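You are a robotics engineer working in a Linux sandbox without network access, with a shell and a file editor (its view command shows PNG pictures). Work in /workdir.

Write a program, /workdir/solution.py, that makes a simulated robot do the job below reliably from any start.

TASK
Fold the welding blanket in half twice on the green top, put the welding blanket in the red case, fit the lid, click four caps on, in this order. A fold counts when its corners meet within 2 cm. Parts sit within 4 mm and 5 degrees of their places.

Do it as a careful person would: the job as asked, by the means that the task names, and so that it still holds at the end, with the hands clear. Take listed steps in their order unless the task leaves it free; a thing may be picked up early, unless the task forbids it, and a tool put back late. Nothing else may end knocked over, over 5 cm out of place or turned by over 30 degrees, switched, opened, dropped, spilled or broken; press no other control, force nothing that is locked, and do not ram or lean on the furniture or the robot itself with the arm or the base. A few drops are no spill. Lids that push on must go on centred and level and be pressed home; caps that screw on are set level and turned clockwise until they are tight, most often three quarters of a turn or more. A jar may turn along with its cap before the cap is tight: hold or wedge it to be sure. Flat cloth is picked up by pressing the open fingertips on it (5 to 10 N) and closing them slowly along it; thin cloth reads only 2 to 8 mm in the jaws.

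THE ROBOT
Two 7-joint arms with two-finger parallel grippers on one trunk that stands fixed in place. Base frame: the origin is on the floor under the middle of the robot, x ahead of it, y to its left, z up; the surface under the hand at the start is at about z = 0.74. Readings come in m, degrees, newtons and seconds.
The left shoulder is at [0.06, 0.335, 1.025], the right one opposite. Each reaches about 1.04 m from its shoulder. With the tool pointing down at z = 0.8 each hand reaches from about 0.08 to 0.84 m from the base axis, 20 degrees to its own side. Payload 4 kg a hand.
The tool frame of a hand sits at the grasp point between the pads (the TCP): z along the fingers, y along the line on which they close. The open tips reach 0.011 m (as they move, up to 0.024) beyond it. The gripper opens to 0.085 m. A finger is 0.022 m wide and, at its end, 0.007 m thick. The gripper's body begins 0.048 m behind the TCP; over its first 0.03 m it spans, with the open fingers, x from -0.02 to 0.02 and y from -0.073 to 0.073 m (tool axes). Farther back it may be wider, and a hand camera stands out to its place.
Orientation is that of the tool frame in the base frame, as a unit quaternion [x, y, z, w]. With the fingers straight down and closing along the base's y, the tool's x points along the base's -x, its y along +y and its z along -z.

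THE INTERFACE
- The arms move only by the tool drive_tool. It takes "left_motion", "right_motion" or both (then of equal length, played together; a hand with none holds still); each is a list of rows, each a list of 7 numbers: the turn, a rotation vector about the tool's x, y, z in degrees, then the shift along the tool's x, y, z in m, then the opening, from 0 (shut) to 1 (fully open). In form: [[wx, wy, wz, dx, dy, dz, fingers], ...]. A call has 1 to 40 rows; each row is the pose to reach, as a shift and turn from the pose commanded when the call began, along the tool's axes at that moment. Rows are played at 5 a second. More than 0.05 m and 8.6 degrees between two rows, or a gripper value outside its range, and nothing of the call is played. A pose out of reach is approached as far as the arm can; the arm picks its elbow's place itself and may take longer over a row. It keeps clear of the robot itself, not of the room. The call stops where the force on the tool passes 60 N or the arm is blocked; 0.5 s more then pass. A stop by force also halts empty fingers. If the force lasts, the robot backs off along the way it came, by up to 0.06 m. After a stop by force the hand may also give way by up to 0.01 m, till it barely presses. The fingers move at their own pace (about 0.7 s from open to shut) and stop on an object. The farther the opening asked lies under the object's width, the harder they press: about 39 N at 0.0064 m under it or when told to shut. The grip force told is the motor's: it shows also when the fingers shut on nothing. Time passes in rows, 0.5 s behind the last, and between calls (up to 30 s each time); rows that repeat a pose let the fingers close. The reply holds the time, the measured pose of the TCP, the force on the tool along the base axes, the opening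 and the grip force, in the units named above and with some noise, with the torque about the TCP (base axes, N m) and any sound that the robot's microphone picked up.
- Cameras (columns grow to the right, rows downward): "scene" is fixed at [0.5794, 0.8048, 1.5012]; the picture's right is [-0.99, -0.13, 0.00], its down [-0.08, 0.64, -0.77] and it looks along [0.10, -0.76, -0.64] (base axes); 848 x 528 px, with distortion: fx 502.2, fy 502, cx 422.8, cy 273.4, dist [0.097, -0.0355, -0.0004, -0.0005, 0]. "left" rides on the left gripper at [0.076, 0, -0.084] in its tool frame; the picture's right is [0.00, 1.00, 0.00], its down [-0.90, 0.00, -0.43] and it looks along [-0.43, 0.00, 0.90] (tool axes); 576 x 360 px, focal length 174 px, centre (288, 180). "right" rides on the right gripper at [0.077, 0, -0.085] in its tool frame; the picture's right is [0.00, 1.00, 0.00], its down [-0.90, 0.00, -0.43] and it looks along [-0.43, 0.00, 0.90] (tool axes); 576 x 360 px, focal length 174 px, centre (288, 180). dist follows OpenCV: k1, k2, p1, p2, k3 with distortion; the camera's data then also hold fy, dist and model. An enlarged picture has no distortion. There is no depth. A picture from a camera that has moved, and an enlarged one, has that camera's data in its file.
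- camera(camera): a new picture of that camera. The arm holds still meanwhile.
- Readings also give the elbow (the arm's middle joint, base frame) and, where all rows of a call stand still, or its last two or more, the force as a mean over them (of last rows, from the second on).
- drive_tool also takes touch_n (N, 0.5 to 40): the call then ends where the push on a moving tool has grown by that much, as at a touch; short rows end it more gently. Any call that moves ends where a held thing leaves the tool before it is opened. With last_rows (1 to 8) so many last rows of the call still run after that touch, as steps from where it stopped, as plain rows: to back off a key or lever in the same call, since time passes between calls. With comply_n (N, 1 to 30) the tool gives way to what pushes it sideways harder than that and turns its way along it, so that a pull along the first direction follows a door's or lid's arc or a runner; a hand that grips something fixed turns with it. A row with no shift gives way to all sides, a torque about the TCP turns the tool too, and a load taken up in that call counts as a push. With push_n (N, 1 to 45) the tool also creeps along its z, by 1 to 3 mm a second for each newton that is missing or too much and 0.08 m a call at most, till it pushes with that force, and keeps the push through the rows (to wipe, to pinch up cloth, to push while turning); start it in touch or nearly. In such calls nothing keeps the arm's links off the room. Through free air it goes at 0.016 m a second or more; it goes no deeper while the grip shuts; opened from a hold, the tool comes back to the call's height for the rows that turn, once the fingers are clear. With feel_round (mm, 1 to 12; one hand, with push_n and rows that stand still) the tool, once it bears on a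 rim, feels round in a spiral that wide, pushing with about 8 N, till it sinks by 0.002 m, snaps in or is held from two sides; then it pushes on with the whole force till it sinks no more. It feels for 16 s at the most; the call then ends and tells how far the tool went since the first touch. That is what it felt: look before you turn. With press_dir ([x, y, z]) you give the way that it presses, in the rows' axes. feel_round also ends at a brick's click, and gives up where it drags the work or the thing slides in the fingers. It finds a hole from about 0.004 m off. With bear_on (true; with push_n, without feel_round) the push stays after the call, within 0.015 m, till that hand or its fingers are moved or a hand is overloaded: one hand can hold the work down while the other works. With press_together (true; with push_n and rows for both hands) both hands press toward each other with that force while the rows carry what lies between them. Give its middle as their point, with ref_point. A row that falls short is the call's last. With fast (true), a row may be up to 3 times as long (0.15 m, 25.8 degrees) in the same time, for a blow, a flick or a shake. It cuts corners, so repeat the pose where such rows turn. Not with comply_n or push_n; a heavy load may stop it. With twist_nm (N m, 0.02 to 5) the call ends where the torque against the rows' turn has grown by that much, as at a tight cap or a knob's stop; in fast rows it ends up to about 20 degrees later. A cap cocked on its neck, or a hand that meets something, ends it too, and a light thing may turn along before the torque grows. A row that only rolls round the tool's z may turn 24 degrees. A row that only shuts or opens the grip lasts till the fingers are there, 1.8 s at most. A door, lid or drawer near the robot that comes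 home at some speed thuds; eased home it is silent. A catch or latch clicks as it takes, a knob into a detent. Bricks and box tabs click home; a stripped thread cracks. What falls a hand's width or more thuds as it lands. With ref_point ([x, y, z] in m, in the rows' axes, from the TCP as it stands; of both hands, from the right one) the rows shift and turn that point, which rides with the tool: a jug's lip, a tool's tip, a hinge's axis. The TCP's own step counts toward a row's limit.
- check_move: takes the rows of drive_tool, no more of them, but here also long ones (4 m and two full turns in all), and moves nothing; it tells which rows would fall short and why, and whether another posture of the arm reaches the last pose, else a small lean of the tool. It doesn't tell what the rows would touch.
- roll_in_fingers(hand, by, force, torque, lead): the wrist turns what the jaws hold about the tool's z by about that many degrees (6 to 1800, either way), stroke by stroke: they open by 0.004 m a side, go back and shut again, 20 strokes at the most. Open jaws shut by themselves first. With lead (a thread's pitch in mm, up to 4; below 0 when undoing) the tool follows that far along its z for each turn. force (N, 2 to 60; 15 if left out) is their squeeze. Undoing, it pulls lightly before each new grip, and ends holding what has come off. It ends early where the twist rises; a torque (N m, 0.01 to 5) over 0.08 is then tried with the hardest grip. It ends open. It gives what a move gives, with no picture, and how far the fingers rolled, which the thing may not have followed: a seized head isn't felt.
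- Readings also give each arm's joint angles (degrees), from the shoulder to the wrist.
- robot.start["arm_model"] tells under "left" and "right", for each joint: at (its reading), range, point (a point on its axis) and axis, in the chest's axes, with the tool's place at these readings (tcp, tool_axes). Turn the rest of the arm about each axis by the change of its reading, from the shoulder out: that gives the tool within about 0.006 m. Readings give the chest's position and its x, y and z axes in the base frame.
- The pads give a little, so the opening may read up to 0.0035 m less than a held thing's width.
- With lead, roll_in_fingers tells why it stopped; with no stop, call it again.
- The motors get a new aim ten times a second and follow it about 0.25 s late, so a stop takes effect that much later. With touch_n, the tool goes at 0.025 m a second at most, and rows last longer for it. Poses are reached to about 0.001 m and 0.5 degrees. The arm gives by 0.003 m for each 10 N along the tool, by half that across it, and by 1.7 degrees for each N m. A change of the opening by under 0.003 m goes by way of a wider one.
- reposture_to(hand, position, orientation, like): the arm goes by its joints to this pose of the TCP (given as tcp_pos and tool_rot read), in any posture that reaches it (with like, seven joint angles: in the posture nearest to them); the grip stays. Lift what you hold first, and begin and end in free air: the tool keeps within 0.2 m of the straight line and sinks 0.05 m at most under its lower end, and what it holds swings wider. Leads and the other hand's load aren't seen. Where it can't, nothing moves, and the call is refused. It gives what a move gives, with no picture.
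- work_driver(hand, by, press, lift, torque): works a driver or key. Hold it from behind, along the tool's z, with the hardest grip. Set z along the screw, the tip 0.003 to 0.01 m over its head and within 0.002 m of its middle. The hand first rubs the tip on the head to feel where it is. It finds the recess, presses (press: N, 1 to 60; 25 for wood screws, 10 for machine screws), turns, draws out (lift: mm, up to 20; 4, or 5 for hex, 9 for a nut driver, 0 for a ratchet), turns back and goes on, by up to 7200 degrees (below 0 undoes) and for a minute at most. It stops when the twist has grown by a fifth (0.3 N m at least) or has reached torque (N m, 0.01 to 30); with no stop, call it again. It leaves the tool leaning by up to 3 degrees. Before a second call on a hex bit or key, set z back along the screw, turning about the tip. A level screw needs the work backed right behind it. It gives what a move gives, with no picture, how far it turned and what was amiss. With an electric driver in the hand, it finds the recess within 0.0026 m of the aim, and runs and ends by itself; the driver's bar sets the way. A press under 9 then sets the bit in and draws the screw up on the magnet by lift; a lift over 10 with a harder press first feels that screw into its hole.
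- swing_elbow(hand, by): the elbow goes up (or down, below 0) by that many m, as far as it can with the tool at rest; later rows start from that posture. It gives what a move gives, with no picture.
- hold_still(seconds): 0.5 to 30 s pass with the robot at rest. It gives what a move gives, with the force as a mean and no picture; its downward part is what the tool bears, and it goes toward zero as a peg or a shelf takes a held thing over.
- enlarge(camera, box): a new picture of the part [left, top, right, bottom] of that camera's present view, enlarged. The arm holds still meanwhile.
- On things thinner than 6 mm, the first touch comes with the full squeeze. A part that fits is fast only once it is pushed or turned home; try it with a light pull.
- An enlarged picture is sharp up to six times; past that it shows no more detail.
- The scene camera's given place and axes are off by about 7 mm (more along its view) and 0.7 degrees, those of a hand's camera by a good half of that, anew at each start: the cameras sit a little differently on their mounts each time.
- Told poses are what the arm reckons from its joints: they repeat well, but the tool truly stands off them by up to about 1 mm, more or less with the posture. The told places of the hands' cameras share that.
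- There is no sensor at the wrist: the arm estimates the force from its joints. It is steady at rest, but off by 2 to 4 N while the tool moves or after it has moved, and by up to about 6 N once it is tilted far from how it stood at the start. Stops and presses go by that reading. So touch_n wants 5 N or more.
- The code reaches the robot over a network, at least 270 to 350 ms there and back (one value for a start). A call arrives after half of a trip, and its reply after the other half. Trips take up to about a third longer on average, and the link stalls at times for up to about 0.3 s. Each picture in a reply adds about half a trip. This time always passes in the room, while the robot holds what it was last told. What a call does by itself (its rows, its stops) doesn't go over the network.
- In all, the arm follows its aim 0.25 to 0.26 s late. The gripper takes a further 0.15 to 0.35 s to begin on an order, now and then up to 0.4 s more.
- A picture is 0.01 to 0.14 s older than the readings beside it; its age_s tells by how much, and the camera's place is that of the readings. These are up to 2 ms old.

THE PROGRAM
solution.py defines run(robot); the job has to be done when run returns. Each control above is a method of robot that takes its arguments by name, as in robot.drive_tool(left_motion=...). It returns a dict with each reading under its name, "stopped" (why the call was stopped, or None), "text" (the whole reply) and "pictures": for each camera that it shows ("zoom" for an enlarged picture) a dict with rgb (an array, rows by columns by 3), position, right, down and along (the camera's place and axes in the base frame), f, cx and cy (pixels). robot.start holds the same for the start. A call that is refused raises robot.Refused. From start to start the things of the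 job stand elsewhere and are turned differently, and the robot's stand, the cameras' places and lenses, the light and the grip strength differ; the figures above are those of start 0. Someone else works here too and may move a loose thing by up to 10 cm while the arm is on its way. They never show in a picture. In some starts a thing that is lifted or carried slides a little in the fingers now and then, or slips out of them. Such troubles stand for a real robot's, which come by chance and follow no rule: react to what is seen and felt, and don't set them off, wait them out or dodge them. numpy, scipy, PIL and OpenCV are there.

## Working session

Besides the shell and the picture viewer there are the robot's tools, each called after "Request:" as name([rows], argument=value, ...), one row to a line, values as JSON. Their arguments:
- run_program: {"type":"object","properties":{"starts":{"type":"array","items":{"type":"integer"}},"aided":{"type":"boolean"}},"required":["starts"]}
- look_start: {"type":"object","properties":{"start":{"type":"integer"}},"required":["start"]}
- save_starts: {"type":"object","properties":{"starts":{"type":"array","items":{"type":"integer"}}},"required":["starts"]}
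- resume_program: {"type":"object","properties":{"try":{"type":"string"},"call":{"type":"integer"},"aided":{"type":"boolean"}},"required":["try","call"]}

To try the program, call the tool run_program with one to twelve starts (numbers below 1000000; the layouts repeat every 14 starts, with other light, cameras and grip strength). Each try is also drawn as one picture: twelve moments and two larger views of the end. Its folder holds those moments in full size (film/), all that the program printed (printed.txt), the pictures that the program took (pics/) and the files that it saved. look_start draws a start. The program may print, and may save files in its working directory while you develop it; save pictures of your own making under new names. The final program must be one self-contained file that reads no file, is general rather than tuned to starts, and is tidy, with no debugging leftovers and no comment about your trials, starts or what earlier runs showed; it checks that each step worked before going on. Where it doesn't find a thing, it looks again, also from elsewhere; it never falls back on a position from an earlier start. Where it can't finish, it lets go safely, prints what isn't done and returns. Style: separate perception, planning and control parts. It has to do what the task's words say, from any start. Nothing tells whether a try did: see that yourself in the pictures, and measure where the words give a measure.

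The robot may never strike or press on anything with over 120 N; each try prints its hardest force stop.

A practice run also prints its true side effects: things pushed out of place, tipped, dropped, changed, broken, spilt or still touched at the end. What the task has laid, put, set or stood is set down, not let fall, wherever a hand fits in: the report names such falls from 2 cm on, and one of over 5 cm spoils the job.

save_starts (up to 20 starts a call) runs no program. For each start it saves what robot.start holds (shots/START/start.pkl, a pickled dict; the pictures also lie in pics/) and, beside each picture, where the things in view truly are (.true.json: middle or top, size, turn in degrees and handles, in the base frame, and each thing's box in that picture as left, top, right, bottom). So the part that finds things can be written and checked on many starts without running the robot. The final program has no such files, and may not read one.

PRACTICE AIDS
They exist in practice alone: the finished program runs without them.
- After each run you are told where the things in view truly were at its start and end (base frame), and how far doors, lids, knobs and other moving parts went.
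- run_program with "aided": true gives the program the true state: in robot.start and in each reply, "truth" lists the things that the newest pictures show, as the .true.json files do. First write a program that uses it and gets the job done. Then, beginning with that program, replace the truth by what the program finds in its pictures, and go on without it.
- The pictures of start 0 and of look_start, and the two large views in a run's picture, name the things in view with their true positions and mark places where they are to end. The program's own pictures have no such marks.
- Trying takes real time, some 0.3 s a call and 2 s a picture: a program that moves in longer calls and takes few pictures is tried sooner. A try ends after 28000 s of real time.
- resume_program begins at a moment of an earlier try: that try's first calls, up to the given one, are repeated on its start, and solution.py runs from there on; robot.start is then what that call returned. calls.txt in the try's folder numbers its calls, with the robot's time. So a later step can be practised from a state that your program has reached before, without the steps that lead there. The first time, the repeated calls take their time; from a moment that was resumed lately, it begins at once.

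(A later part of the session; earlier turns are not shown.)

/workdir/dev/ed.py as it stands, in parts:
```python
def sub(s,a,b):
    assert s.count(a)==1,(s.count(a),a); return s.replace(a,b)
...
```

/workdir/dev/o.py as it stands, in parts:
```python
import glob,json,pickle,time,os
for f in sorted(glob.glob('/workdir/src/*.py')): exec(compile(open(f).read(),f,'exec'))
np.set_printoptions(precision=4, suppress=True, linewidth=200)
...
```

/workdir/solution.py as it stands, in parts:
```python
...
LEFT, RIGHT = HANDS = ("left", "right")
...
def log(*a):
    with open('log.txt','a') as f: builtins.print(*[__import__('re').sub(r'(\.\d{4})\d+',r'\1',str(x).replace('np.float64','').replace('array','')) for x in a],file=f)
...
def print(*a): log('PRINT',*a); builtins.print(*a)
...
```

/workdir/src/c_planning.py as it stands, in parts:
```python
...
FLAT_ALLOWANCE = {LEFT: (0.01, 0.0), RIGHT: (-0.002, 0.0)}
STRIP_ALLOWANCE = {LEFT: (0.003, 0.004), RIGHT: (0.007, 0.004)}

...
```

```bash
cd /workdir && sed -n 1,330p src/e_job.py
```

```text
# ======================================================================================
# The job
# ======================================================================================

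def need(thing, complaint):
    if thing is None or thing is False or thing is np.False_:
        raise Trouble(complaint)
    return thing


class Bench:
    """The arms, their cameras, and where the things were last seen."""

    def __init__(self, robot):
        self.arms = Arms(robot)
        self.mounts = {hand: np.zeros(6) for hand in HANDS}
        self.edge = self.case = self.lid = self.blanket = None
        self.caps, self.passed_over = [], []
        self.clicked = set()
        self.short_sides = dict.fromkeys(HANDS, BLANKET_SIDE / 2)

    def view(self, hand, box=None):
        return View(self.arms.picture(hand, box), self.arms.measured(hand), self.arms.width(hand), self.mounts[hand])

    def rest(self, *hands):
        for hand in hands:
            if length(self.arms.told[hand].tip - REST[hand].tip) > 0.02:
                self.arms.travel({hand: REST[hand]})

    def let_go(self):
        """Sets down what the hands hold and takes them up into free air."""
        arms = self.arms
        for hand in HANDS:
            try:
                if arms.holds(hand):
                    if arms.told[hand].tip[2] > TABLE_Z + 0.01:
                        arms.touch(hand, arms.told[hand]._replace(tip=at_height(arms.told[hand].tip, TABLE_Z)), step=0.005)
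                    arms.set_fingers([hand], 0.5)
                if arms.told[hand].tip[2] < CRUISE_Z:
                    above = arms.told[hand]._replace(tip=at_height(arms.told[hand].tip, CRUISE_Z))
                    arms.move({hand: [within_reach(hand, above)]}, step=0.02)
            except Trouble:
                continue

    def make_way_for(self, hand):
        self.rest(LEFT if hand == RIGHT else RIGHT)

    def look(self, hand, place, distance, z=TABLE_Z, lean=20, opening=0.0):
        self.make_way_for(hand)
        self.arms.travel({hand: plan_look(hand, at_height(place, z), distance, lean=lean)._replace(opening=opening)})
        return self.view(hand)

    def search(self, first):
        """Views of the whole top, one after the other, beginning at the given place."""
        places = [vec(self.edge + x, y) for x in (0.1, 0.3) for y in (0.5, 0.2, -0.1, -0.4, -0.65)]
        for place in [first, *sorted(places, key=lambda place: length(place - first))]:
            yield self.look(nearer_hand(place - [0, 0.1]), place, 0.36)

    def survey(self):
        """Calibrates the hand cameras on the blanket and finds all the things."""
        self.blanket = need(self._spot_blanket(), "the blanket was not found")
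        views = {hand: [] for hand in HANDS}
        for poses in zip(*(plan_survey(hand, self.blanket) for hand in HANDS)):
            self.arms.travel(dict(zip(HANDS, poses)), height=0)
            for hand in HANDS:
                views[hand].append(self.view(hand))
        mounts, misfit = calibrate(views)
        need(misfit < 0.003, "the views of the blanket do not agree")
        self.mounts = mounts
        self.edge = need(find_table_edge(views[LEFT] + views[RIGHT]), "the edge of the top was not found")
        self.find_case(self.blanket + [-0.03, -0.38])
        self.find_lid(self.blanket + [-0.03, 0.4])
        self.find_caps(len(STUDS), vec(self.edge + 0.1, self.lid.centre[1] - 0.05))

    def _spot_blanket(self):
        for y in (0.1, 0.3):
            self.arms.travel({hand: plan_survey(hand, vec(0.75, SIDE[hand] * (y - 0.1)))[0] for hand in HANDS})
            views = [self.view(hand) for hand in HANDS]
            seen = np.vstack([view.plane_map(CLOTH_Z)[largest_part(view.orange & on_table(view))] for view in views])
            if len(seen) > 10000:
                return np.percentile(seen, [1, 99], axis=0).mean(0)
        return None

    def find_case(self, place):
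        """Measures the open case from above, and gives that view."""
        searching = self.search(place)
        for _ in range(6):
            view = self.look(RIGHT, place, 0.29, RIM_Z)
            region = case_region(view)
            known = self.case and region_of(view, self.case)
            for part in (region, known):
                case = part is not None and part.any() and fit_case(view, part)
                if case:
                    self.case = case
                    return view
            while region is None:
                view = need(next(searching, None), "the case was not found")
                region = case_region(view)
            place = rough_place(view, region, TABLE_Z + 0.02)
        raise Trouble("the case could not be measured")

    def find_lid(self, place):
        """Measures the lid wherever it lies, and gives that view."""
        for view in self.search(place):
            lid = find_lid(view, self.case)
            if lid:
                self.lid = lid
                log('found lid',self.lid,true('case lid'))
                return view
        raise Trouble("the lid was not found")

    def find_caps(self, count, place):
        """Looks about till so many loose caps are known, or the whole top has been seen."""
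        self.caps = []
        for view in self.search(place):
            self.caps = merged(self.caps + self.loose_caps(view))
            if len(self.caps) >= count:
                break
        log('found caps',self.caps)

    def loose_caps(self, view):
        return [cap for cap in find_caps(view, self.lid)
                if is_loose(cap, self.case) and all(apart(cap, other) for other in self.passed_over)]

    def obstacles(self):
        return self.caps, [self.case, self.lid]


class ClothWork:
    """Folds the blanket on the top and lays it in the case."""

    def __init__(self, bench, caps):
        self.bench, self.arms, self.caps = bench, bench.arms, caps

    def clear_room(self):
        """Moves caps that stand where the hands have to work."""
        bench, limit = self.bench, self._lane() + 0.245
        for _ in range(6):
            if len(bench.caps) < len(STUDS):
                bench.find_caps(len(STUDS), vec(bench.edge + 0.1, limit + 0.05))
            cap = next((cap for cap in bench.caps if cap.place[1] < limit), None)
            if cap is None:
                return
            self.caps.shift(cap, vec(cap.place[0], limit + 0.06), lambda spot: spot[1] > limit + 0.05)
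        raise Trouble("a cap is still in the way")

    def fold_once(self):
        self._double(1, FLAT_CONTACTS, FLAT_ALLOWANCE)

    def fold_again(self):
        self._double(2, STRIP_CONTACTS, STRIP_ALLOWANCE)

    def stow(self):
        bench = self.bench
        if not blanket_inside(bench.find_case(bench.case.centre), bench.case):
            with self._safely(STOW_HEADINGS):
                self._lay_in_case(self._present(self._measure(), 4, PACKET_CONTACTS))
            need(blanket_inside(bench.find_case(bench.case.centre), bench.case), "the blanket does not lie in the case")
            logc('stowed')

    def _double(self, layers, contacts, allowance):
        """Folds the blanket that lies in so many layers in half."""
        sheet = self._measure()
        if layers_of(sheet) != 2 * layers:
            with self._safely(FOLD_HEADINGS):
                self._fold(self._present(sheet, layers, contacts), allowance)
            need(layers_of(self._measure()) == 2 * layers, "the fold is not true")

    @contextmanager
    def _safely(self, headings):
        """On trouble, lays what the hands still hold of the blanket back on the top."""
        try:
            yield
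        except Trouble:
            arms = self.arms
            if any(arms.holds(hand) for hand in HANDS):
                aside = self._lane() - np.mean([arms.told[hand].tip[1] for hand in HANDS])
                places = {hand: vec(self.bench.edge, arms.told[hand].tip[1] + aside) for hand in HANDS}
                arms.move({hand: [raised(arms.told[hand], 0.04), *plan_way(hand, headings[hand], places[hand], SET_DOWN_WAY)]
                           for hand in HANDS}, step=0.02)
                self._leave_blanket()
            raise

    def _lay_in_case(self, sheet):
        arms, bench = self.arms, self.bench
        grips = self._grip(sheet, STOW_HEADINGS)
        self._lead(STOW_HEADINGS, grips, HOIST_WAY, 0.02)
        middle = (grips[LEFT] + grips[RIGHT]) / 2
        places = {hand: bench.case.centre + grips[hand] - middle + [0, 0.008 - 0.003 * SIDE[hand]] for hand in HANDS}
        self._lead(STOW_HEADINGS, places, OVER_CASE_WAY, 0.02)
        arms.move({hand: plan_way(hand, STOW_HEADINGS[hand], places[hand], INTO_CASE_WAY[hand]) for hand in HANDS},
                  step=0.012, turn=5)
        arms.set_fingers(HANDS, 0.2)
        clear = {hand: backed(arms.told[hand], 0.05) for hand in HANDS}
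        arms.move({hand: [pose, shifted(pose, [-0.04, 0, 0.06])] for hand, pose in clear.items()}, step=0.01)
        arms.move({LEFT: [edge_pose(LEFT, STOW_HEADINGS[LEFT], (bench.edge, self._lane() + 0.3), 0.2, 0)]})

    def _lane(self):
        """The y about which the blanket is folded, beside the case."""
        return self.bench.case.centre[1] + 0.365

    def _measure(self):
        bench = self.bench
        for y in (bench.blanket[1], self._lane() + 0.15, self._lane() - 0.1):
            self.arms.travel({hand: plan_sheet_look(hand, y, bench.edge) for hand in HANDS})
            sheet = find_sheet({hand: bench.view(hand) for hand in HANDS}, bench.edge)
            log(sheet); logc('measure')
            if sheet:
                bench.blanket = sheet.centre
                if abs(sheet.centre[1] - y) < 0.12:
                    break
        else:
            raise Trouble("the blanket was not found")
        if sheet.size[0] > 0.7 * BLANKET_SIDE:
            return unrolled(sheet, dict.fromkeys(HANDS, BLANKET_SIDE), bench.edge)
        bench.short_sides.update({hand: length(sheet.near[hand] - sheet.far[hand])
                                  for hand in HANDS if sheet.near[hand][0] > bench.edge - 0.005})
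        return unrolled(sheet, bench.short_sides, bench.edge)

    def _present(self, sheet, layers, contacts):
        """Slides the blanket till the side that is to be gripped stands out over the top's edge."""
        edge = self.bench.edge
        for _ in range(5):
            need(layers_of(sheet) == layers, "the blanket does not lie as it should")
            quarter_turn = sheet.size[1] > 1.5 * sheet.size[0]
            if (not quarter_turn and abs(sheet.centre[1] - self._lane()) < 0.025
                    and all(OVERHANG_RANGE[0] < edge - corner[0] < OVERHANG_RANGE[1] for corner in sheet.near.values())):
                return sheet
            self._slide(plan_slide(sheet, contacts, quarter_turn, vec(edge - OVERHANG, self._lane())))
            sheet = self._measure()
        raise Trouble("the blanket could not be brought to the edge")

    def _slide(self, paths):
        arms = self.arms
        if LEFT not in paths:
            self.bench.rest(LEFT)
        arms.travel({hand: raised(path[0], 0.024) for hand, path in paths.items()}, height=TABLE_Z + 0.08)
        for hand, path in paths.items():
            need(arms.touch(hand, raised(path[0], -0.015)), "the fingers did not meet the blanket")
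        heights = {hand: arms.told[hand].tip[2] - CLOTH_Z - 0.0015 for hand in paths}
        arms.move({hand: [raised(pose, heights[hand]) for pose in path] + [raised(path[-1], 0.04)]
                   for hand, path in paths.items()}, step=0.012, turn=3.4)

    def _grip(self, sheet, headings):
        """Takes the two near corners and lifts them a little. Gives each hand's place on the top's edge."""
        arms, edge = self.arms, self.bench.edge
        places = {hand: vec(edge, sheet.near[hand][1] - SIDE[hand] * GRIP_IN) for hand in HANDS}
        for hand in HANDS:
            arms.reposture(hand, edge_pose(hand, headings[hand], places[hand] + [0.04, 0.07 * SIDE[hand]], 0.17, 5), -1)
        for hand in HANDS:
            corner = near_corner(self.bench.view(hand), hand, edge); log('corner',corner)
            need(corner is not None and length(corner - [edge - 0.018, sheet.near[hand][1]]) < 0.022,
                 "the blanket has been moved")
        ways = {hand: plan_edge_approach(hand, headings[hand], places[hand]) for hand in HANDS}
        arms.move({hand: [jaws_at(pose, CLOTH_OPENING) for pose in way[:-1]] for hand, way in ways.items()})
        arms.move({hand: [jaws_at(way[-1], CLOTH_OPENING)] for hand, way in ways.items()}, step=0.015)
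        arms.move({hand: [jaws_at(way[-1], opening) for opening in (0.45, 0.3, 0.15, 0, 0, 0)] for hand, way in ways.items()})
        if not all(arms.holds(hand) and arms.width(hand) < 0.02 for hand in HANDS):
            arms.move({hand: [jaws_at(pose, CLOTH_OPENING) for pose in way[-1:] * 4 + way[::-1]]
                       for hand, way in ways.items()}, step=0.015)
            raise Trouble("the corners are not in the fingers")
        places = {hand: places[hand] + [0, 0.002 * SIDE[hand]] for hand in HANDS}
        self._lead(headings, places, LIFT_WAY, 0.02)
        return places

    def _lead(self, headings, references, way, step):
        self.arms.move({hand: plan_way(hand, headings[hand], references[hand], way) for hand in HANDS}, step=step)
        if not all(self.arms.holds(hand) for hand in HANDS):
            raise Slipped("the blanket slipped from the fingers")

    def _fold(self, sheet, allowance):
        arms, edge = self.arms, self.bench.edge
        grips = self._grip(sheet, FOLD_HEADINGS)
        offsets = {hand: grips[hand] - sheet.near[hand] + allowance[hand] - [GRIP_OUT, 0] for hand in HANDS}
        self._lead(FOLD_HEADINGS, grips, HANG_WAY, 0.025)
        self._lead(FOLD_HEADINGS, grips, DRAW_WAY, 0.018)
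        tail = self._tail()
        for further in (0.015, 0.03):
            if min(corner[0] for corner in tail.values()) < edge:
                self._lead(FOLD_HEADINGS, {hand: grips[hand] + [further, 0] for hand in HANDS}, DRAW_WAY[2:], 0.018)
                tail = self._tail()
        self._lead(FOLD_HEADINGS, plan_landing(tail, offsets, sheet), LOWER_WAY, 0.02)
        self._lead(FOLD_HEADINGS, plan_landing(self._tail(), offsets, sheet), LAY_WAY, 0.02)
        corner = shifted(arms.told[RIGHT], [-0.008, -0.008, 0])
        self._leave_blanket()
        if layers_of(sheet) == 2:
            self._pat(corner)

    def _leave_blanket(self):
        """Slackens the held side, so that it does not spring. The hands then draw out one after the other."""
        arms = self.arms
        arms.move({hand: [shifted(arms.told[hand], [0, -0.0045 * SIDE[hand], 0])] for hand in HANDS}, step=0.002)
        for hand in HANDS:
            opened = raised(arms.told[hand], LEAVE_OPENING * FULL_OPENING / 2)._replace(opening=LEAVE_OPENING)
            arms.move({hand: [opened] * 3})
            arms.move({hand: [shifted(opened, [ahead, aside * SIDE[hand], up]) for ahead, aside, up in LEAVE_WAY]}, step=0.012)

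    def _pat(self, corner):
        """Lays the corners flat that stand up after the right hand's grip."""
        arms = self.arms
        clear = arms.told[RIGHT]
        arms.move({RIGHT: [raised(corner, 0.05), raised(corner, 0.015)]}, step=0.015)
        arms.touch(RIGHT, raised(corner, -0.012))
        arms.move({RIGHT: [raised(corner, 0.04), clear]}, step=0.015)

    def _tail(self):
        """The corners of the layer on which the held one is to be laid."""
        tail = {hand: need(near_corner(self.bench.view(hand), hand, self.bench.edge), "the blanket's tail is not seen")
                for hand in HANDS}
        log('tail',tail); logc('tail')
        return tail


class LidWork:
    """Brings the lid within the right hand's reach and sets it over the studs."""

    def __init__(self, bench):
        self.bench, self.arms = bench, bench.arms
        self.case_in_doubt = False

    def fit(self):
        bench = self.bench
        bench.find_lid(bench.lid.centre)
        lid = bench.lid
        if self._seated(lid):
            return
        if (self._on_case(lid) and self.case_in_doubt) or not plan_lid_carry(RIGHT, lid, self._seat(), True):
            hand = nearer_hand(lid.centre)
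            place = plan_lid_handover(hand, lid, self._seat(), bench.caps, bench.edge)
            self._carry(hand, need(place, "there is no free place to hand the lid over"), False)
```

```bash
cd /workdir && sed -n 331,640p src/e_job.py
```

```text
        if not self._on_case(bench.lid):
            bench.find_case(bench.case.centre)
        self._carry(RIGHT, self._seat(), True)
        bench.find_lid(bench.case.centre)
        need(self._seated(bench.lid), "the lid does not sit on the case")

    def _seat(self):
        return self.bench.case._replace(z=SEATED_LID_Z)

    def _on_case(self, lid):
        return plate_distance(self.bench.case, plate_rim(lid)).min() < -0.003

    def _seated(self, lid):
        seat = self._seat()
        return (length(lid.centre - seat.centre) < 0.008 and abs(wrap(lid.yaw - seat.yaw, 180)) < 3
                and abs(lid.z - seat.z) < 0.006 and np.degrees(lid.tilt.magnitude()) < 2)

    def _carry(self, hand, goal, onto_studs):
        arms, bench = self.arms, self.bench
        put = self._take(hand, goal, onto_studs)
        try:
            arms.travel({hand: raised(put, 0.04)}, height=max(put.tip[2], arms.told[hand].tip[2]) + 0.04, step=0.025)
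        finally:
            bench.lid = goal._replace(centre=arms.told[hand].tip[:2])
        held = refit_lid(bench.view(hand), goal._replace(z=goal.z + 0.04), bench.case)
        log('held',held,true('case lid')); log('goal',goal,true('red case'))
        need(arms.holds(hand), "the lid slipped from the fingers")
        if held and reaches(hand, raised(corrected(arms.told[hand], held, goal), 0.025), 0.004):
            put = corrected(arms.told[hand], held, goal)
        arms.move({hand: [raised(put, 0.025 if onto_studs else 0.015)]}, step=0.01, turn=4)
        self.case_in_doubt = onto_studs
        arms.touch(hand, raised(put, -0.008))
        if onto_studs and arms.told[hand].tip[2] > put.tip[2] + 0.005:
            arms.press(hand, 10, feel_round=6)
        arms.set_fingers([hand], LID_OPENING)
        arms.move({hand: [backed(arms.told[hand], 0.04)]}, step=0.02)

    def _take(self, hand, goal, level):
        """Grips the handle after a close look, and gives the hand's pose for the lid at the goal."""
        arms, bench = self.arms, self.bench
        for _ in range(4):
            lid = bench.lid
            take, _ = need(plan_lid_carry(hand, lid, goal, level), "the lid is out of reach")
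            bench.make_way_for(hand)
            arms.travel({hand: within_reach(hand, raised(take, LID_HOVER))._replace(opening=LID_OPENING)})
            seen = refit_lid(bench.view(hand), lid, bench.case)
            log('lid',seen,true('case lid'))
            if seen and length(seen.centre - lid.centre) < 0.015:
                bench.lid = seen
                break
            bench.find_lid(lid.centre)
        else:
            raise Trouble("the lid could not be measured")
        take, put = need(plan_lid_carry(hand, bench.lid, goal, level), "the lid is out of reach")
        arms.travel({hand: raised(take, 0.035)}, height=0)
        need(not arms.touch(hand, take, 12, 0.005), "the fingers met something above the handle")
        arms.set_fingers([hand], 0.0)
        need(0.01 < arms.width(hand) < 0.024, "the handle is not in the fingers")
        return put


class CapWork:
    """Fetches the caps one by one and clicks them onto the studs."""

    def __init__(self, bench):
        self.bench, self.arms = bench, bench.arms

    def fit(self):
        bench = self.bench
        bench.passed_over = []
        bare = self._bare_studs()
        if len(bench.caps) < len(bare):
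            bench.find_caps(len(bare), self._middle())
        for index in sorted(bare, key=lambda index: -studs_of(bench.case)[index, 0]):
            lean = lean_for(RIGHT, studs_of(bench.case), SEATED_LID_Z)
            self._fetch(lean)
            try:
                self._set_on(index, lean)
            finally:
                if self.arms.holds(RIGHT):
                    self._put_back(lean)
        need(not self._bare_studs(), "a stud is still bare")
        for index in set(range(len(STUDS))) - bench.clicked:
            self._press_home(index)

    def _middle(self):
        """The place where caps are handed over."""
        return vec(self.bench.edge + 0.14, max(-0.04, self.bench.case.centre[1] + 0.3))

    def _bare_studs(self):
        """Measures the shut case, looks at both pairs of studs and tells which have no cap."""
        bench = self.bench
        view = bench.find_lid(bench.case.centre)
        need(abs(bench.lid.z - SEATED_LID_Z) < 0.008, "the lid is not on the case")
        bench.lid = lid = fit_to_height(view, bench.lid, SEATED_LID_Z)
        bench.case = bench.case._replace(centre=lid.centre, yaw=bench.case.yaw + wrap(lid.yaw - bench.case.yaw, 180))
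        studs, bare = studs_of(bench.case), set()
        for pair in ([0, 1], [2, 3]):
            view = bench.look(RIGHT, studs[pair].mean(0), 0.22, SEATED_LID_Z)
            bare |= {index for index in pair if stud_is_bare(view, studs[index])}
        bench.clicked -= bare
        log('bare',bare,bench.clicked)
        return bare

    def _fetch(self, lean):
        """Gets an upright cap into the right hand."""
        bench, middle = self.bench, self._middle()

        def at_hand(spot):
            return plan_cap_grip(RIGHT, Cap(spot), lean, [], [bench.case]) is not None

        for _ in range(12):
            if not bench.caps:
                bench.find_caps(1, middle)
            cap = need(min(bench.caps, key=lambda cap: cap.place[1], default=None), "no loose cap was found within reach")
            cap = self._examine(RIGHT if at_hand(cap.place) else nearer_hand(cap.place), cap)
            if not cap:
                continue
            if cap.mouth[2] >= 0:
                self._turn_upward(cap)
                continue
            grip = plan_cap_grip(RIGHT, cap, lean, *bench.obstacles())
            if not grip:
                self._move(cap, self._free_spot(middle, lambda spot: at_hand(spot + 0.005)))
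            elif self._take(RIGHT, cap, grip):
                return
        raise Trouble("no cap could be picked up")

    def _turn_upward(self, cap):
        """Tips a toppled cap a quarter turn toward upright, or brings it to where that can be done."""
        (caps, plates), edge = self.bench.obstacles(), self.bench.edge
        turn = plan_quarter_turn(cap, caps, plates, edge)
        if not turn:
            others, middle = [other for other in caps if apart(cap, other)], self._middle()
            wanted = vec(middle[0] + 0.04, np.clip(cap.place[1], middle[1], middle[1] + 0.3))
            self._move(cap, self._free_spot(wanted, lambda spot: can_tip_at(spot, others, plates, edge)))
            return
        hand, take, put = turn
        if self._take(hand, cap, take):
            self.arms.move({hand: [raised(take, 0.015), raised(put, 0.015)]}, step=0.01)
            self._set_down(hand, put, Cap(cap.place))

    def shift(self, cap, wanted, allowed):
        """Moves a cap to a free place near the wanted one."""
        cap = self._examine(nearer_hand(cap.place), cap)
        if cap:
            self._move(cap, self._free_spot(wanted, allowed))

    def _free_spot(self, wanted, allowed=lambda spot: True):
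        spots = (spot for room in (0.05, 0.032) for spot in free_spots(wanted, room, *self.bench.obstacles(), self.bench.edge))
        return need(next(filter(allowed, spots), None), "there is no free place for a cap")

    def _examine(self, hand, cap):
        """The cap as it shows from close above, or None if it is no longer there."""
        bench = self.bench
        for lean in (16, 30):
            view = bench.look(hand, cap.place, 0.19, cap.z, lean, CAP_OPENING)
            seen = sorted(bench.loose_caps(view), key=lambda other: length(other.place - cap.place))
            bench.caps = merged(seen + [other for other in bench.caps if apart(cap, other)])
            log('cap',cap,seen[:1],true('black cap'))
            if seen and length(seen[0].place - cap.place) < 0.012:
                cap = seen[0]
            column, row = (int(number) for number in view.pixels(cap_middle(cap)))
            view = bench.view(hand, [column - 64, row - 40, column + 64, row + 40])
            close = next((other for other in find_caps(view, bench.lid) if not apart(other, cap)), None)
            if close:
                bench.caps = merged([close._replace(mouth=UP) if close.mouth[2] and shows_bore(view, close) else close,
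                                     *bench.caps])
                log('zoom',bench.caps[0])
                return bench.caps[0]
        self._pass_over(cap)
        return None

    def _take(self, hand, cap, grip):
        """Shuts the fingers on the cap, and tells whether they hold it."""
        arms, bench = self.arms, self.bench
        bench.make_way_for(hand)
        near = length(arms.told[hand].tip - grip.tip) < 0.15
        arms.travel({hand: backed(raised(grip, 0.01), 0.02)._replace(opening=CAP_OPENING)}, 0 if near else CRUISE_Z)
        need(not arms.touch(hand, grip, 10, 0.005), "the fingers met something beside the cap")
        width = gripped_width(grip, cap)
        arms.set_fingers([hand], (width - CAP_SQUEEZE) / FULL_OPENING)
        if not arms.holds(hand) or abs(arms.width(hand) - width) > 0.002:
            self._release(hand)
            return False
        bench.caps = [other for other in bench.caps if apart(cap, other)]
        return True

    def _carry(self, hand, goal):
        route = plan_cap_route(hand, self.arms.told[hand], goal, self.bench.obstacles()[1], self.bench.edge)
        self.arms.follow({hand: route}, step=0.025)
        if not self.arms.holds(hand):
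            raise Slipped("the cap slipped from the fingers")

    def _set_down(self, hand, pose, cap):
        self.arms.touch(hand, raised(pose, -0.001))
        self._release(hand)
        self.bench.caps.append(cap)

    def _release(self, hand):
        self.arms.set_fingers([hand], CAP_OPENING)
        self.arms.move({hand: [backed(raised(self.arms.told[hand], 0.01), 0.02)]}, step=0.02)

    def _move(self, cap, spot):
        plan = plan_cap_move(cap, spot, *self.bench.obstacles())
        if not plan:
            self._pass_over(cap)
            return
        hand, grip, put = plan
        if self._take(hand, cap, grip):
            self._carry(hand, raised(put, 0.012))
            self._set_down(hand, put, Cap(spot))

    def _pass_over(self, cap):
        """Leaves aside what is no cap after all, or one that no hand can grip."""
        self.bench.passed_over.append(cap)
        self.bench.caps = [other for other in self.bench.caps if apart(cap, other)]

    def _put_back(self, lean):
        spot = self._free_spot(self._middle())
        put = cap_pose(spot, TABLE_Z, azimuth(RIGHT, spot), lean)
        self._carry(RIGHT, raised(put, 0.012))
        self._set_down(RIGHT, put, Cap(spot))

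    def _set_on(self, index, lean):
        """Brings the held cap over the stud, corrects by what the camera shows there, and presses it on."""
        arms, bench = self.arms, self.bench
        stud = studs_of(bench.case)[index]
        heading = azimuth(RIGHT, stud)
        behind = Cap(stud - spin([0.022, 0], heading), SEATED_LID_Z + CAP_HOVER)
        self._carry(RIGHT, cap_pose(behind.place, behind.z, heading, lean))
        view = bench.view(RIGHT)
        seen = need(find_stud(view, stud), "the stud is not where it was")
        offset = held_cap_offset(view, behind, heading)
        home = cap_pose(seen - offset, SEATED_LID_Z, heading, lean)
        log('stud',stud,seen,'held',offset,behind.place+offset,[t for t in true('black cap') if t['centre'][2]>.82],true('red case'))
        arms.move({RIGHT: [raised(home, 0.02)]}, step=0.015)
        snaps = arms.snaps
        arms.touch(RIGHT, home)
        arms.set_fingers([RIGHT], 0.0)
        arms.press(RIGHT, 25, feel_round=4)
        log('above home',arms.told[RIGHT].tip-home.tip)
        need(arms.snaps > snaps or abs(arms.told[RIGHT].tip[2] - home.tip[2]) < 0.006, "the cap did not go onto its stud")
        self._release(RIGHT)
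        if arms.snaps > snaps:
            bench.clicked.add(index)

    def _press_home(self, index):
        """Presses with the shut fingertips on a cap that sits on its stud but has not clicked."""
        arms = self.arms
        stud = studs_of(self.bench.case)[index]
        rot = aim(azimuth(RIGHT, stud), max(4, lean_for(RIGHT, [stud + [0.01, 0]], SEATED_LID_Z)))
        top = Pose(at_height(stud, SEATED_LID_Z + CAP_HEIGHT) + rot.apply([0.01, 0, 0]), rot, 0.0)
        snaps = arms.snaps
        arms.travel({RIGHT: raised(top, 0.02)})
        need(arms.touch(RIGHT, raised(top, -0.005)), "the cap is not on its stud")
        log('top',arms.told[RIGHT].tip-top.tip)
        for force in (25, 35):
            arms.press(RIGHT, force, rows=8)
            log('top',arms.told[RIGHT].tip-top.tip)
            if arms.snaps > snaps:
                break
        proud = arms.told[RIGHT].tip[2] - top.tip[2]
        arms.move({RIGHT: [raised(top, 0.03)]}, step=0.01)
        need(arms.snaps > snaps or proud < 0.002, "a cap has not clicked")
        self.bench.clicked.add(index)


def steps_of(bench):
    """The job's steps: what each is called, how it is done and how often it may be tried."""
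    caps = CapWork(bench)
    cloth = ClothWork(bench, caps)
    return [("find the things", bench.survey, 3),
            ("make room for folding", cloth.clear_room, 3),
            ("fold the blanket in half", cloth.fold_once, 4),
            ("fold it in half again", cloth.fold_again, 4),
            ("put it in the case", cloth.stow, 4),
            ("fit the lid", LidWork(bench).fit, 6),
            ("click the caps on", caps.fit, 6)]


def attempt(bench, name, step, tries):
    """Repeats a step till it has worked. A slip uses up only a part of a try."""
    while tries > 0:
        try:
            step()
            return True
        except Trouble as trouble:
            print(f"Trying to {name}: {trouble}.")
            tries -= 0.25 if isinstance(trouble, Slipped) else 1
            bench.let_go()
    return False


def run(robot):
    bench = Bench(robot)
    steps = steps_of(bench)
    while steps and attempt(bench, *steps[0]):
        steps.pop(0)
    attempt(bench, "take the hands away", lambda: bench.rest(*HANDS), 2)
    print("Not done: " + ", ".join(name for name, _, _ in steps) + "." if steps else "The job is done.")
```

```bash
cd /workdir && cat dev/lc.py dev/sum.sh dev/s.sh dev/res.sh dev/ed.py; python3 dev/lc.py runs/050_*; ls runs | tail -15; df -h /workdir | tail -1
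```

```text
# left corner of the packet after fold 2, ortho at 0.4 mm/px, 10 mm ticks
import sys
exec(open('/workdir/dev/o.py').read())
ims=[]
for d in sys.argv[1:]:
    run=d[5:]; st=state(run); L,S=shots(run); k=next((i for i,l in enumerate(L) if l.startswith('STEP 4')),None)
    if not k: continue
    s=[s for s in S if '_measure' in s[1] and s[0]<k][-2]
    v=loadv(s[2],0,st['mounts'][LEFT]); c=near_corner(v,LEFT,st['edge'])
    im=ortho(v,c[0]-.02,c[0]+.06,c[1]-.06,c[1]+.02,.747,.0004)[:200,:200]
    g=im[...,2].astype(np.float32); im=((g-cv2.GaussianBlur(g,(0,0),25))*3+140).clip(0,255).astype(np.uint8)
    for t in range(0,200,25): im[t,:6]=255; im[:6,t]=255
    cv2.putText(im,run.replace('start',''),(60,20),0,.5,255,1); ims.append(im)
mont(ims,6)
#!/bin/bash
cd /workdir; date; python3 dev/fs.py runs/$1_*; grep -H "REFUSED\|^top\|thud\|out of reach\|SIDE.*zoom\|^zoom.*[SD][IO][DW]" runs/$1_*/log.txt | sed -E 's/runs.//; s/.log.txt//; s/ J\[[^]]*\]//g; s/ r=[0-9]+//; s/; the commanded pose is now the measured one//; s/ +/ /g' | cut -c1-${W:-190}
#!/bin/bash
# short log: dev/s.sh run [awk-range-regex-from] ; env P W
mkdir -p /tmp/L; awk -v a="${2:-.}" -v b="${3:-@@@}" '$0~a{f=1} $0~b{f=0} f' runs/$1/log.txt | grep -v "RECKON\|camera\|enlarge" | sed -E 's/ J\[[^]]*\]//g; s/ r=[0-9]+//; s/; the commanded pose is now the measured one//; s/follow<//; s/the right tool went since the first touch/went/; s/stopped in row 4 .right hand.: it sank and bears again, or is held from two sides/sank/' > /tmp/L/log.txt; dev/l.sh /tmp/L | tail -n +2
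#!/bin/bash
# dev/res.sh runs/X/stateN.pkl 'extra python' [files]
cd /workdir; (echo "STATE='$(base64 -w0 $1)'"; echo "$2") > /tmp/st.py; dev/mk.sh "${@:3}" dev/hook.py /tmp/st.py
def sub(s,a,b):
    assert s.count(a)==1,(s.count(a),a); return s.replace(a,b)
def cut(s,a,b,new):
    i=s.index(a); j=s.index(b,i); return s[:i]+new+s[j:]
048_start26
048_start27
048_start8
049_start16
050_start16
050_start26
050_start28
050_start29
050_start30
050_start31
050_start32
050_start33
050_start34
050_start8
051_start33
/dev/vda        252G  3.8G   78G   5% /
```

View /tmp/m.png

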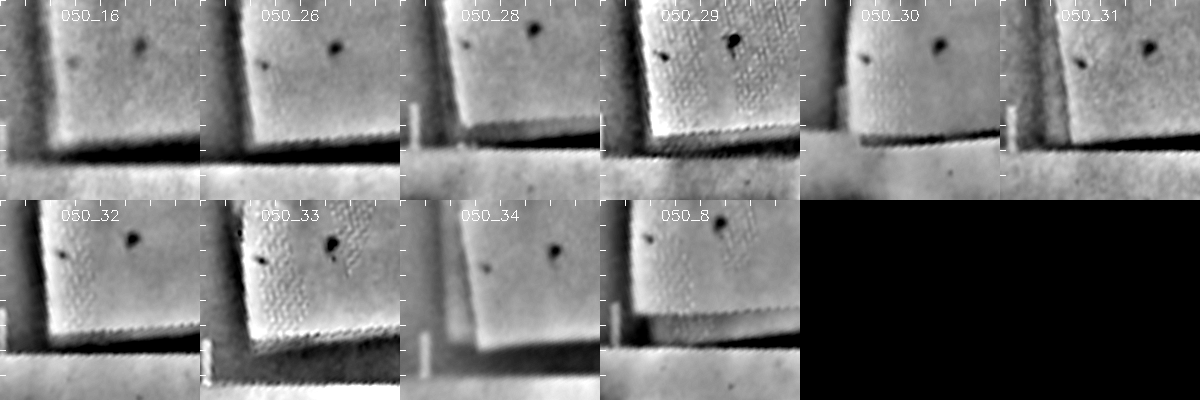

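```bash
cd /workdir && python3 dev/fs.py runs/050_*; cat dev/fs.py; ls runs/050_start8 | head -30; cat runs/050_start8/printed.txt; ls runs/050_start8/film
```

```text
050_start16  F1 L( -1, -2) R( +1, +4) x0.533 n3 F2 ( -5, +3) max  9 x0.534 n2 IN ( -2, +4) max  8 top0.768  slides 1 1 1
050_start26  F1 L( +0, -3) R( +1, +2) x0.533 n3 F2 ( -7, +3) max 10 x0.533 n2 IN ( -7, +6) max 11 top0.771  slides 1 1 1
050_start28  F1 L( -1, -5) R( +0, +3) x0.524 n3 F2 ( -1, +1) max  7 x0.528 n3 IN ( -1, +5) max  8 top0.771  slides 1 1 1
050_start29  F1 L( -1, -3) R( +1, +2) x0.530 n3 F2 ( -6, +3) max  9 x0.532 n2 IN ( -3, +5) max  8 top0.781  slides 1 1 1
050_start30  F1 L( +2, -1) R( +0, +2) x0.523 n3 F2 ( -3, +6) max 10 x0.517 n2 IN ( -1, +6) max 10 top0.773  slides 1 1 1
050_start31  F1 L( -2, -3) R( -1, +4) x0.531 n3 F2 ( -8, -3) max 13 x0.527 n2 IN ( -4, -3) max  9 top0.778  slides 1 1 1
050_start32  F1 L( +1, -3) R( +0, +3) x0.530 n3 F2 ( -7, +7) max 13 x0.532 n2 IN ( -5, +7) max 11 top0.773  slides 1 1 1
050_start33  F1 L( +2, -5) R( +4, +1) x0.524 n3 F2 ( -3, +0) max 10 x0.542 n3 IN ( +0, -1) max  6 top0.772  slides 1 1 1
050_start34  F1 L( -3, -2) R( -1, +4) x0.535 n3 F2 ( -8, -3) max 13 x0.536 n2 IN ( -2, -3) max  9 top0.769  slides 1 1 1
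050_start8   F1 L( +2, -3) R( -1, +3) x0.529 n3 F2 ( -4, +9) max 12 x0.535 n2 IN ( -2,+12) max 13 top0.772  slides 1 1 1
import sys,re,json,numpy as np
for d in sys.argv[1:]:
    L=open(d+'/log.txt').read().splitlines(); step=-1; last={}; n={}; tails={}
    for l in L:
        if l.startswith('STEP'): step=int(l.split()[1])
        if l.startswith('CLOTH'):
            C=np.array(json.loads(l[l.index('[['):l.index(']]')+2]))
            if 'tail' in l: tails.setdefault(step,[]).append(C)
            elif 'hang' not in l: last[step]=(C,l.split('top')[1].split()[0])
        if '[_slide<' in l: n[step]=n.get(step,0)+1
    mm=lambda v:'('+','.join(f'{x*1000:+3.0f}' for x in v[:2])+')'
    o=d.split('/')[-1].ljust(13)
    if 2 in last: C=last[2][0]; o+=f'F1 L{mm(C[0]-C[3])} R{mm(C[1]-C[2])} x{C[2:,0].min():.3f} n{len(tails.get(2,[]))} '
    mx=lambda C:max(np.linalg.norm(a-b) for a in C for b in C)*1000
    if 3 in last: C=last[3][0]; o+=f'F2 {mm((C[0]+C[3]-C[1]-C[2])/2)} max{mx(C):3.0f} x{C[1:3,0].min():.3f} n{len(tails.get(3,[]))} '
    if 4 in last: C=last[4][0]; o+=f'IN {mm((C[0]+C[3]-C[1]-C[2])/2)} max{mx(C):3.0f} top{last[4][1]} '
    print(o,'slides',*n.values())
calls.txt
film
film.png
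log.txt
pics
printed.txt
solution.py
state0.pkl
state106.pkl
state138.pkl
state165.pkl
state183.pkl
state214.pkl
state246.pkl
state28.pkl
state67.pkl
Trying to fit the lid: the load slipped from the fingers.
Trying to click the caps on: the load slipped from the fingers.
Trying to click the caps on: the load slipped from the fingers.
The job is done.
00_0s.png
01_25s.png
02_57s.png
03_88s.png
04_121s.png
05_162s.png
06_220s.png
07_284s.png
08_358s.png
09_449s.png
10_587s.png
11_725s.png
```

```bash
cd /workdir && python3 - <<'E'
import sys; sys.path.insert(0,'dev')
from ed import *
s=open('src/c_planning.py').read(); s=sub(s,"RIGHT: (0.007, 0.004)}","RIGHT: (0.01, 0.003)}"); s=sub(s,"{LEFT: (0.003, 0.004),","{LEFT: (0.003, 0.003),"); open('src/c_planning.py','w').write(s)
s=open('src/e_job.py').read(); s=sub(s,"proud < 0.002,","proud < 0.0035,"); open('src/e_job.py','w').write(s)
E
cat > dev/final.py <<'E'
# builds the final solution.py: the sources without their debug lines
import re,glob,ast,collections
s=''.join(open(f).read() for f in sorted(glob.glob('/workdir/src/*.py')))
s=re.sub(r'^\s*logc?\(.*\n','',s,flags=re.M); s=re.sub(r'; logc?\(.*','',s)
open('/workdir/solution.py','w').write(s)
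t=ast.parse(s)
names=collections.Counter(re.findall(r'[A-Za-z_]\w*',s))
for n in ast.walk(t):
    k=n.name if isinstance(n,(ast.FunctionDef,ast.ClassDef)) else n.id if isinstance(n,ast.Name) and isinstance(n.ctx,ast.Store) else n.attr if isinstance(n,ast.Attribute) and isinstance(n.ctx,ast.Store) else None
    if k and names[k]==1 and k!='run': print('unused',k)
for f in ast.walk(t):
    if isinstance(f,ast.FunctionDef):
        st={n.id for n in ast.walk(f) if isinstance(n,ast.Name) and isinstance(n.ctx,ast.Store)}|{a.arg for a in f.args.args}
        ld={n.id for n in ast.walk(f) if isinstance(n,ast.Name) and isinstance(n.ctx,ast.Load)}
        for k in st-ld-{'_','self'}: print('unused local',f.name,k)
print('leftovers',re.findall(r'.*\b(?:logc?|true|truth)\(.*',s.replace('np.log(','')))
print(len(s.splitlines()),'lines; long:',[(i+1,len(l)) for i,l in enumerate(s.splitlines()) if len(l)>120])
E
python3 dev/final.py
```

```text
leftovers []
1743 lines; long: [(324, 127), (351, 121), (421, 127), (513, 126), (549, 123), (573, 122), (607, 123), (665, 126), (666, 128), (787, 122), (812, 126), (870, 125), (898, 124), (905, 125), (950, 124), (1084, 122), (1121, 121), (1163, 123), (1302, 125), (1349, 121), (1379, 126), (1418, 127), (1563, 122), (1598, 127), (1687, 122)]
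```

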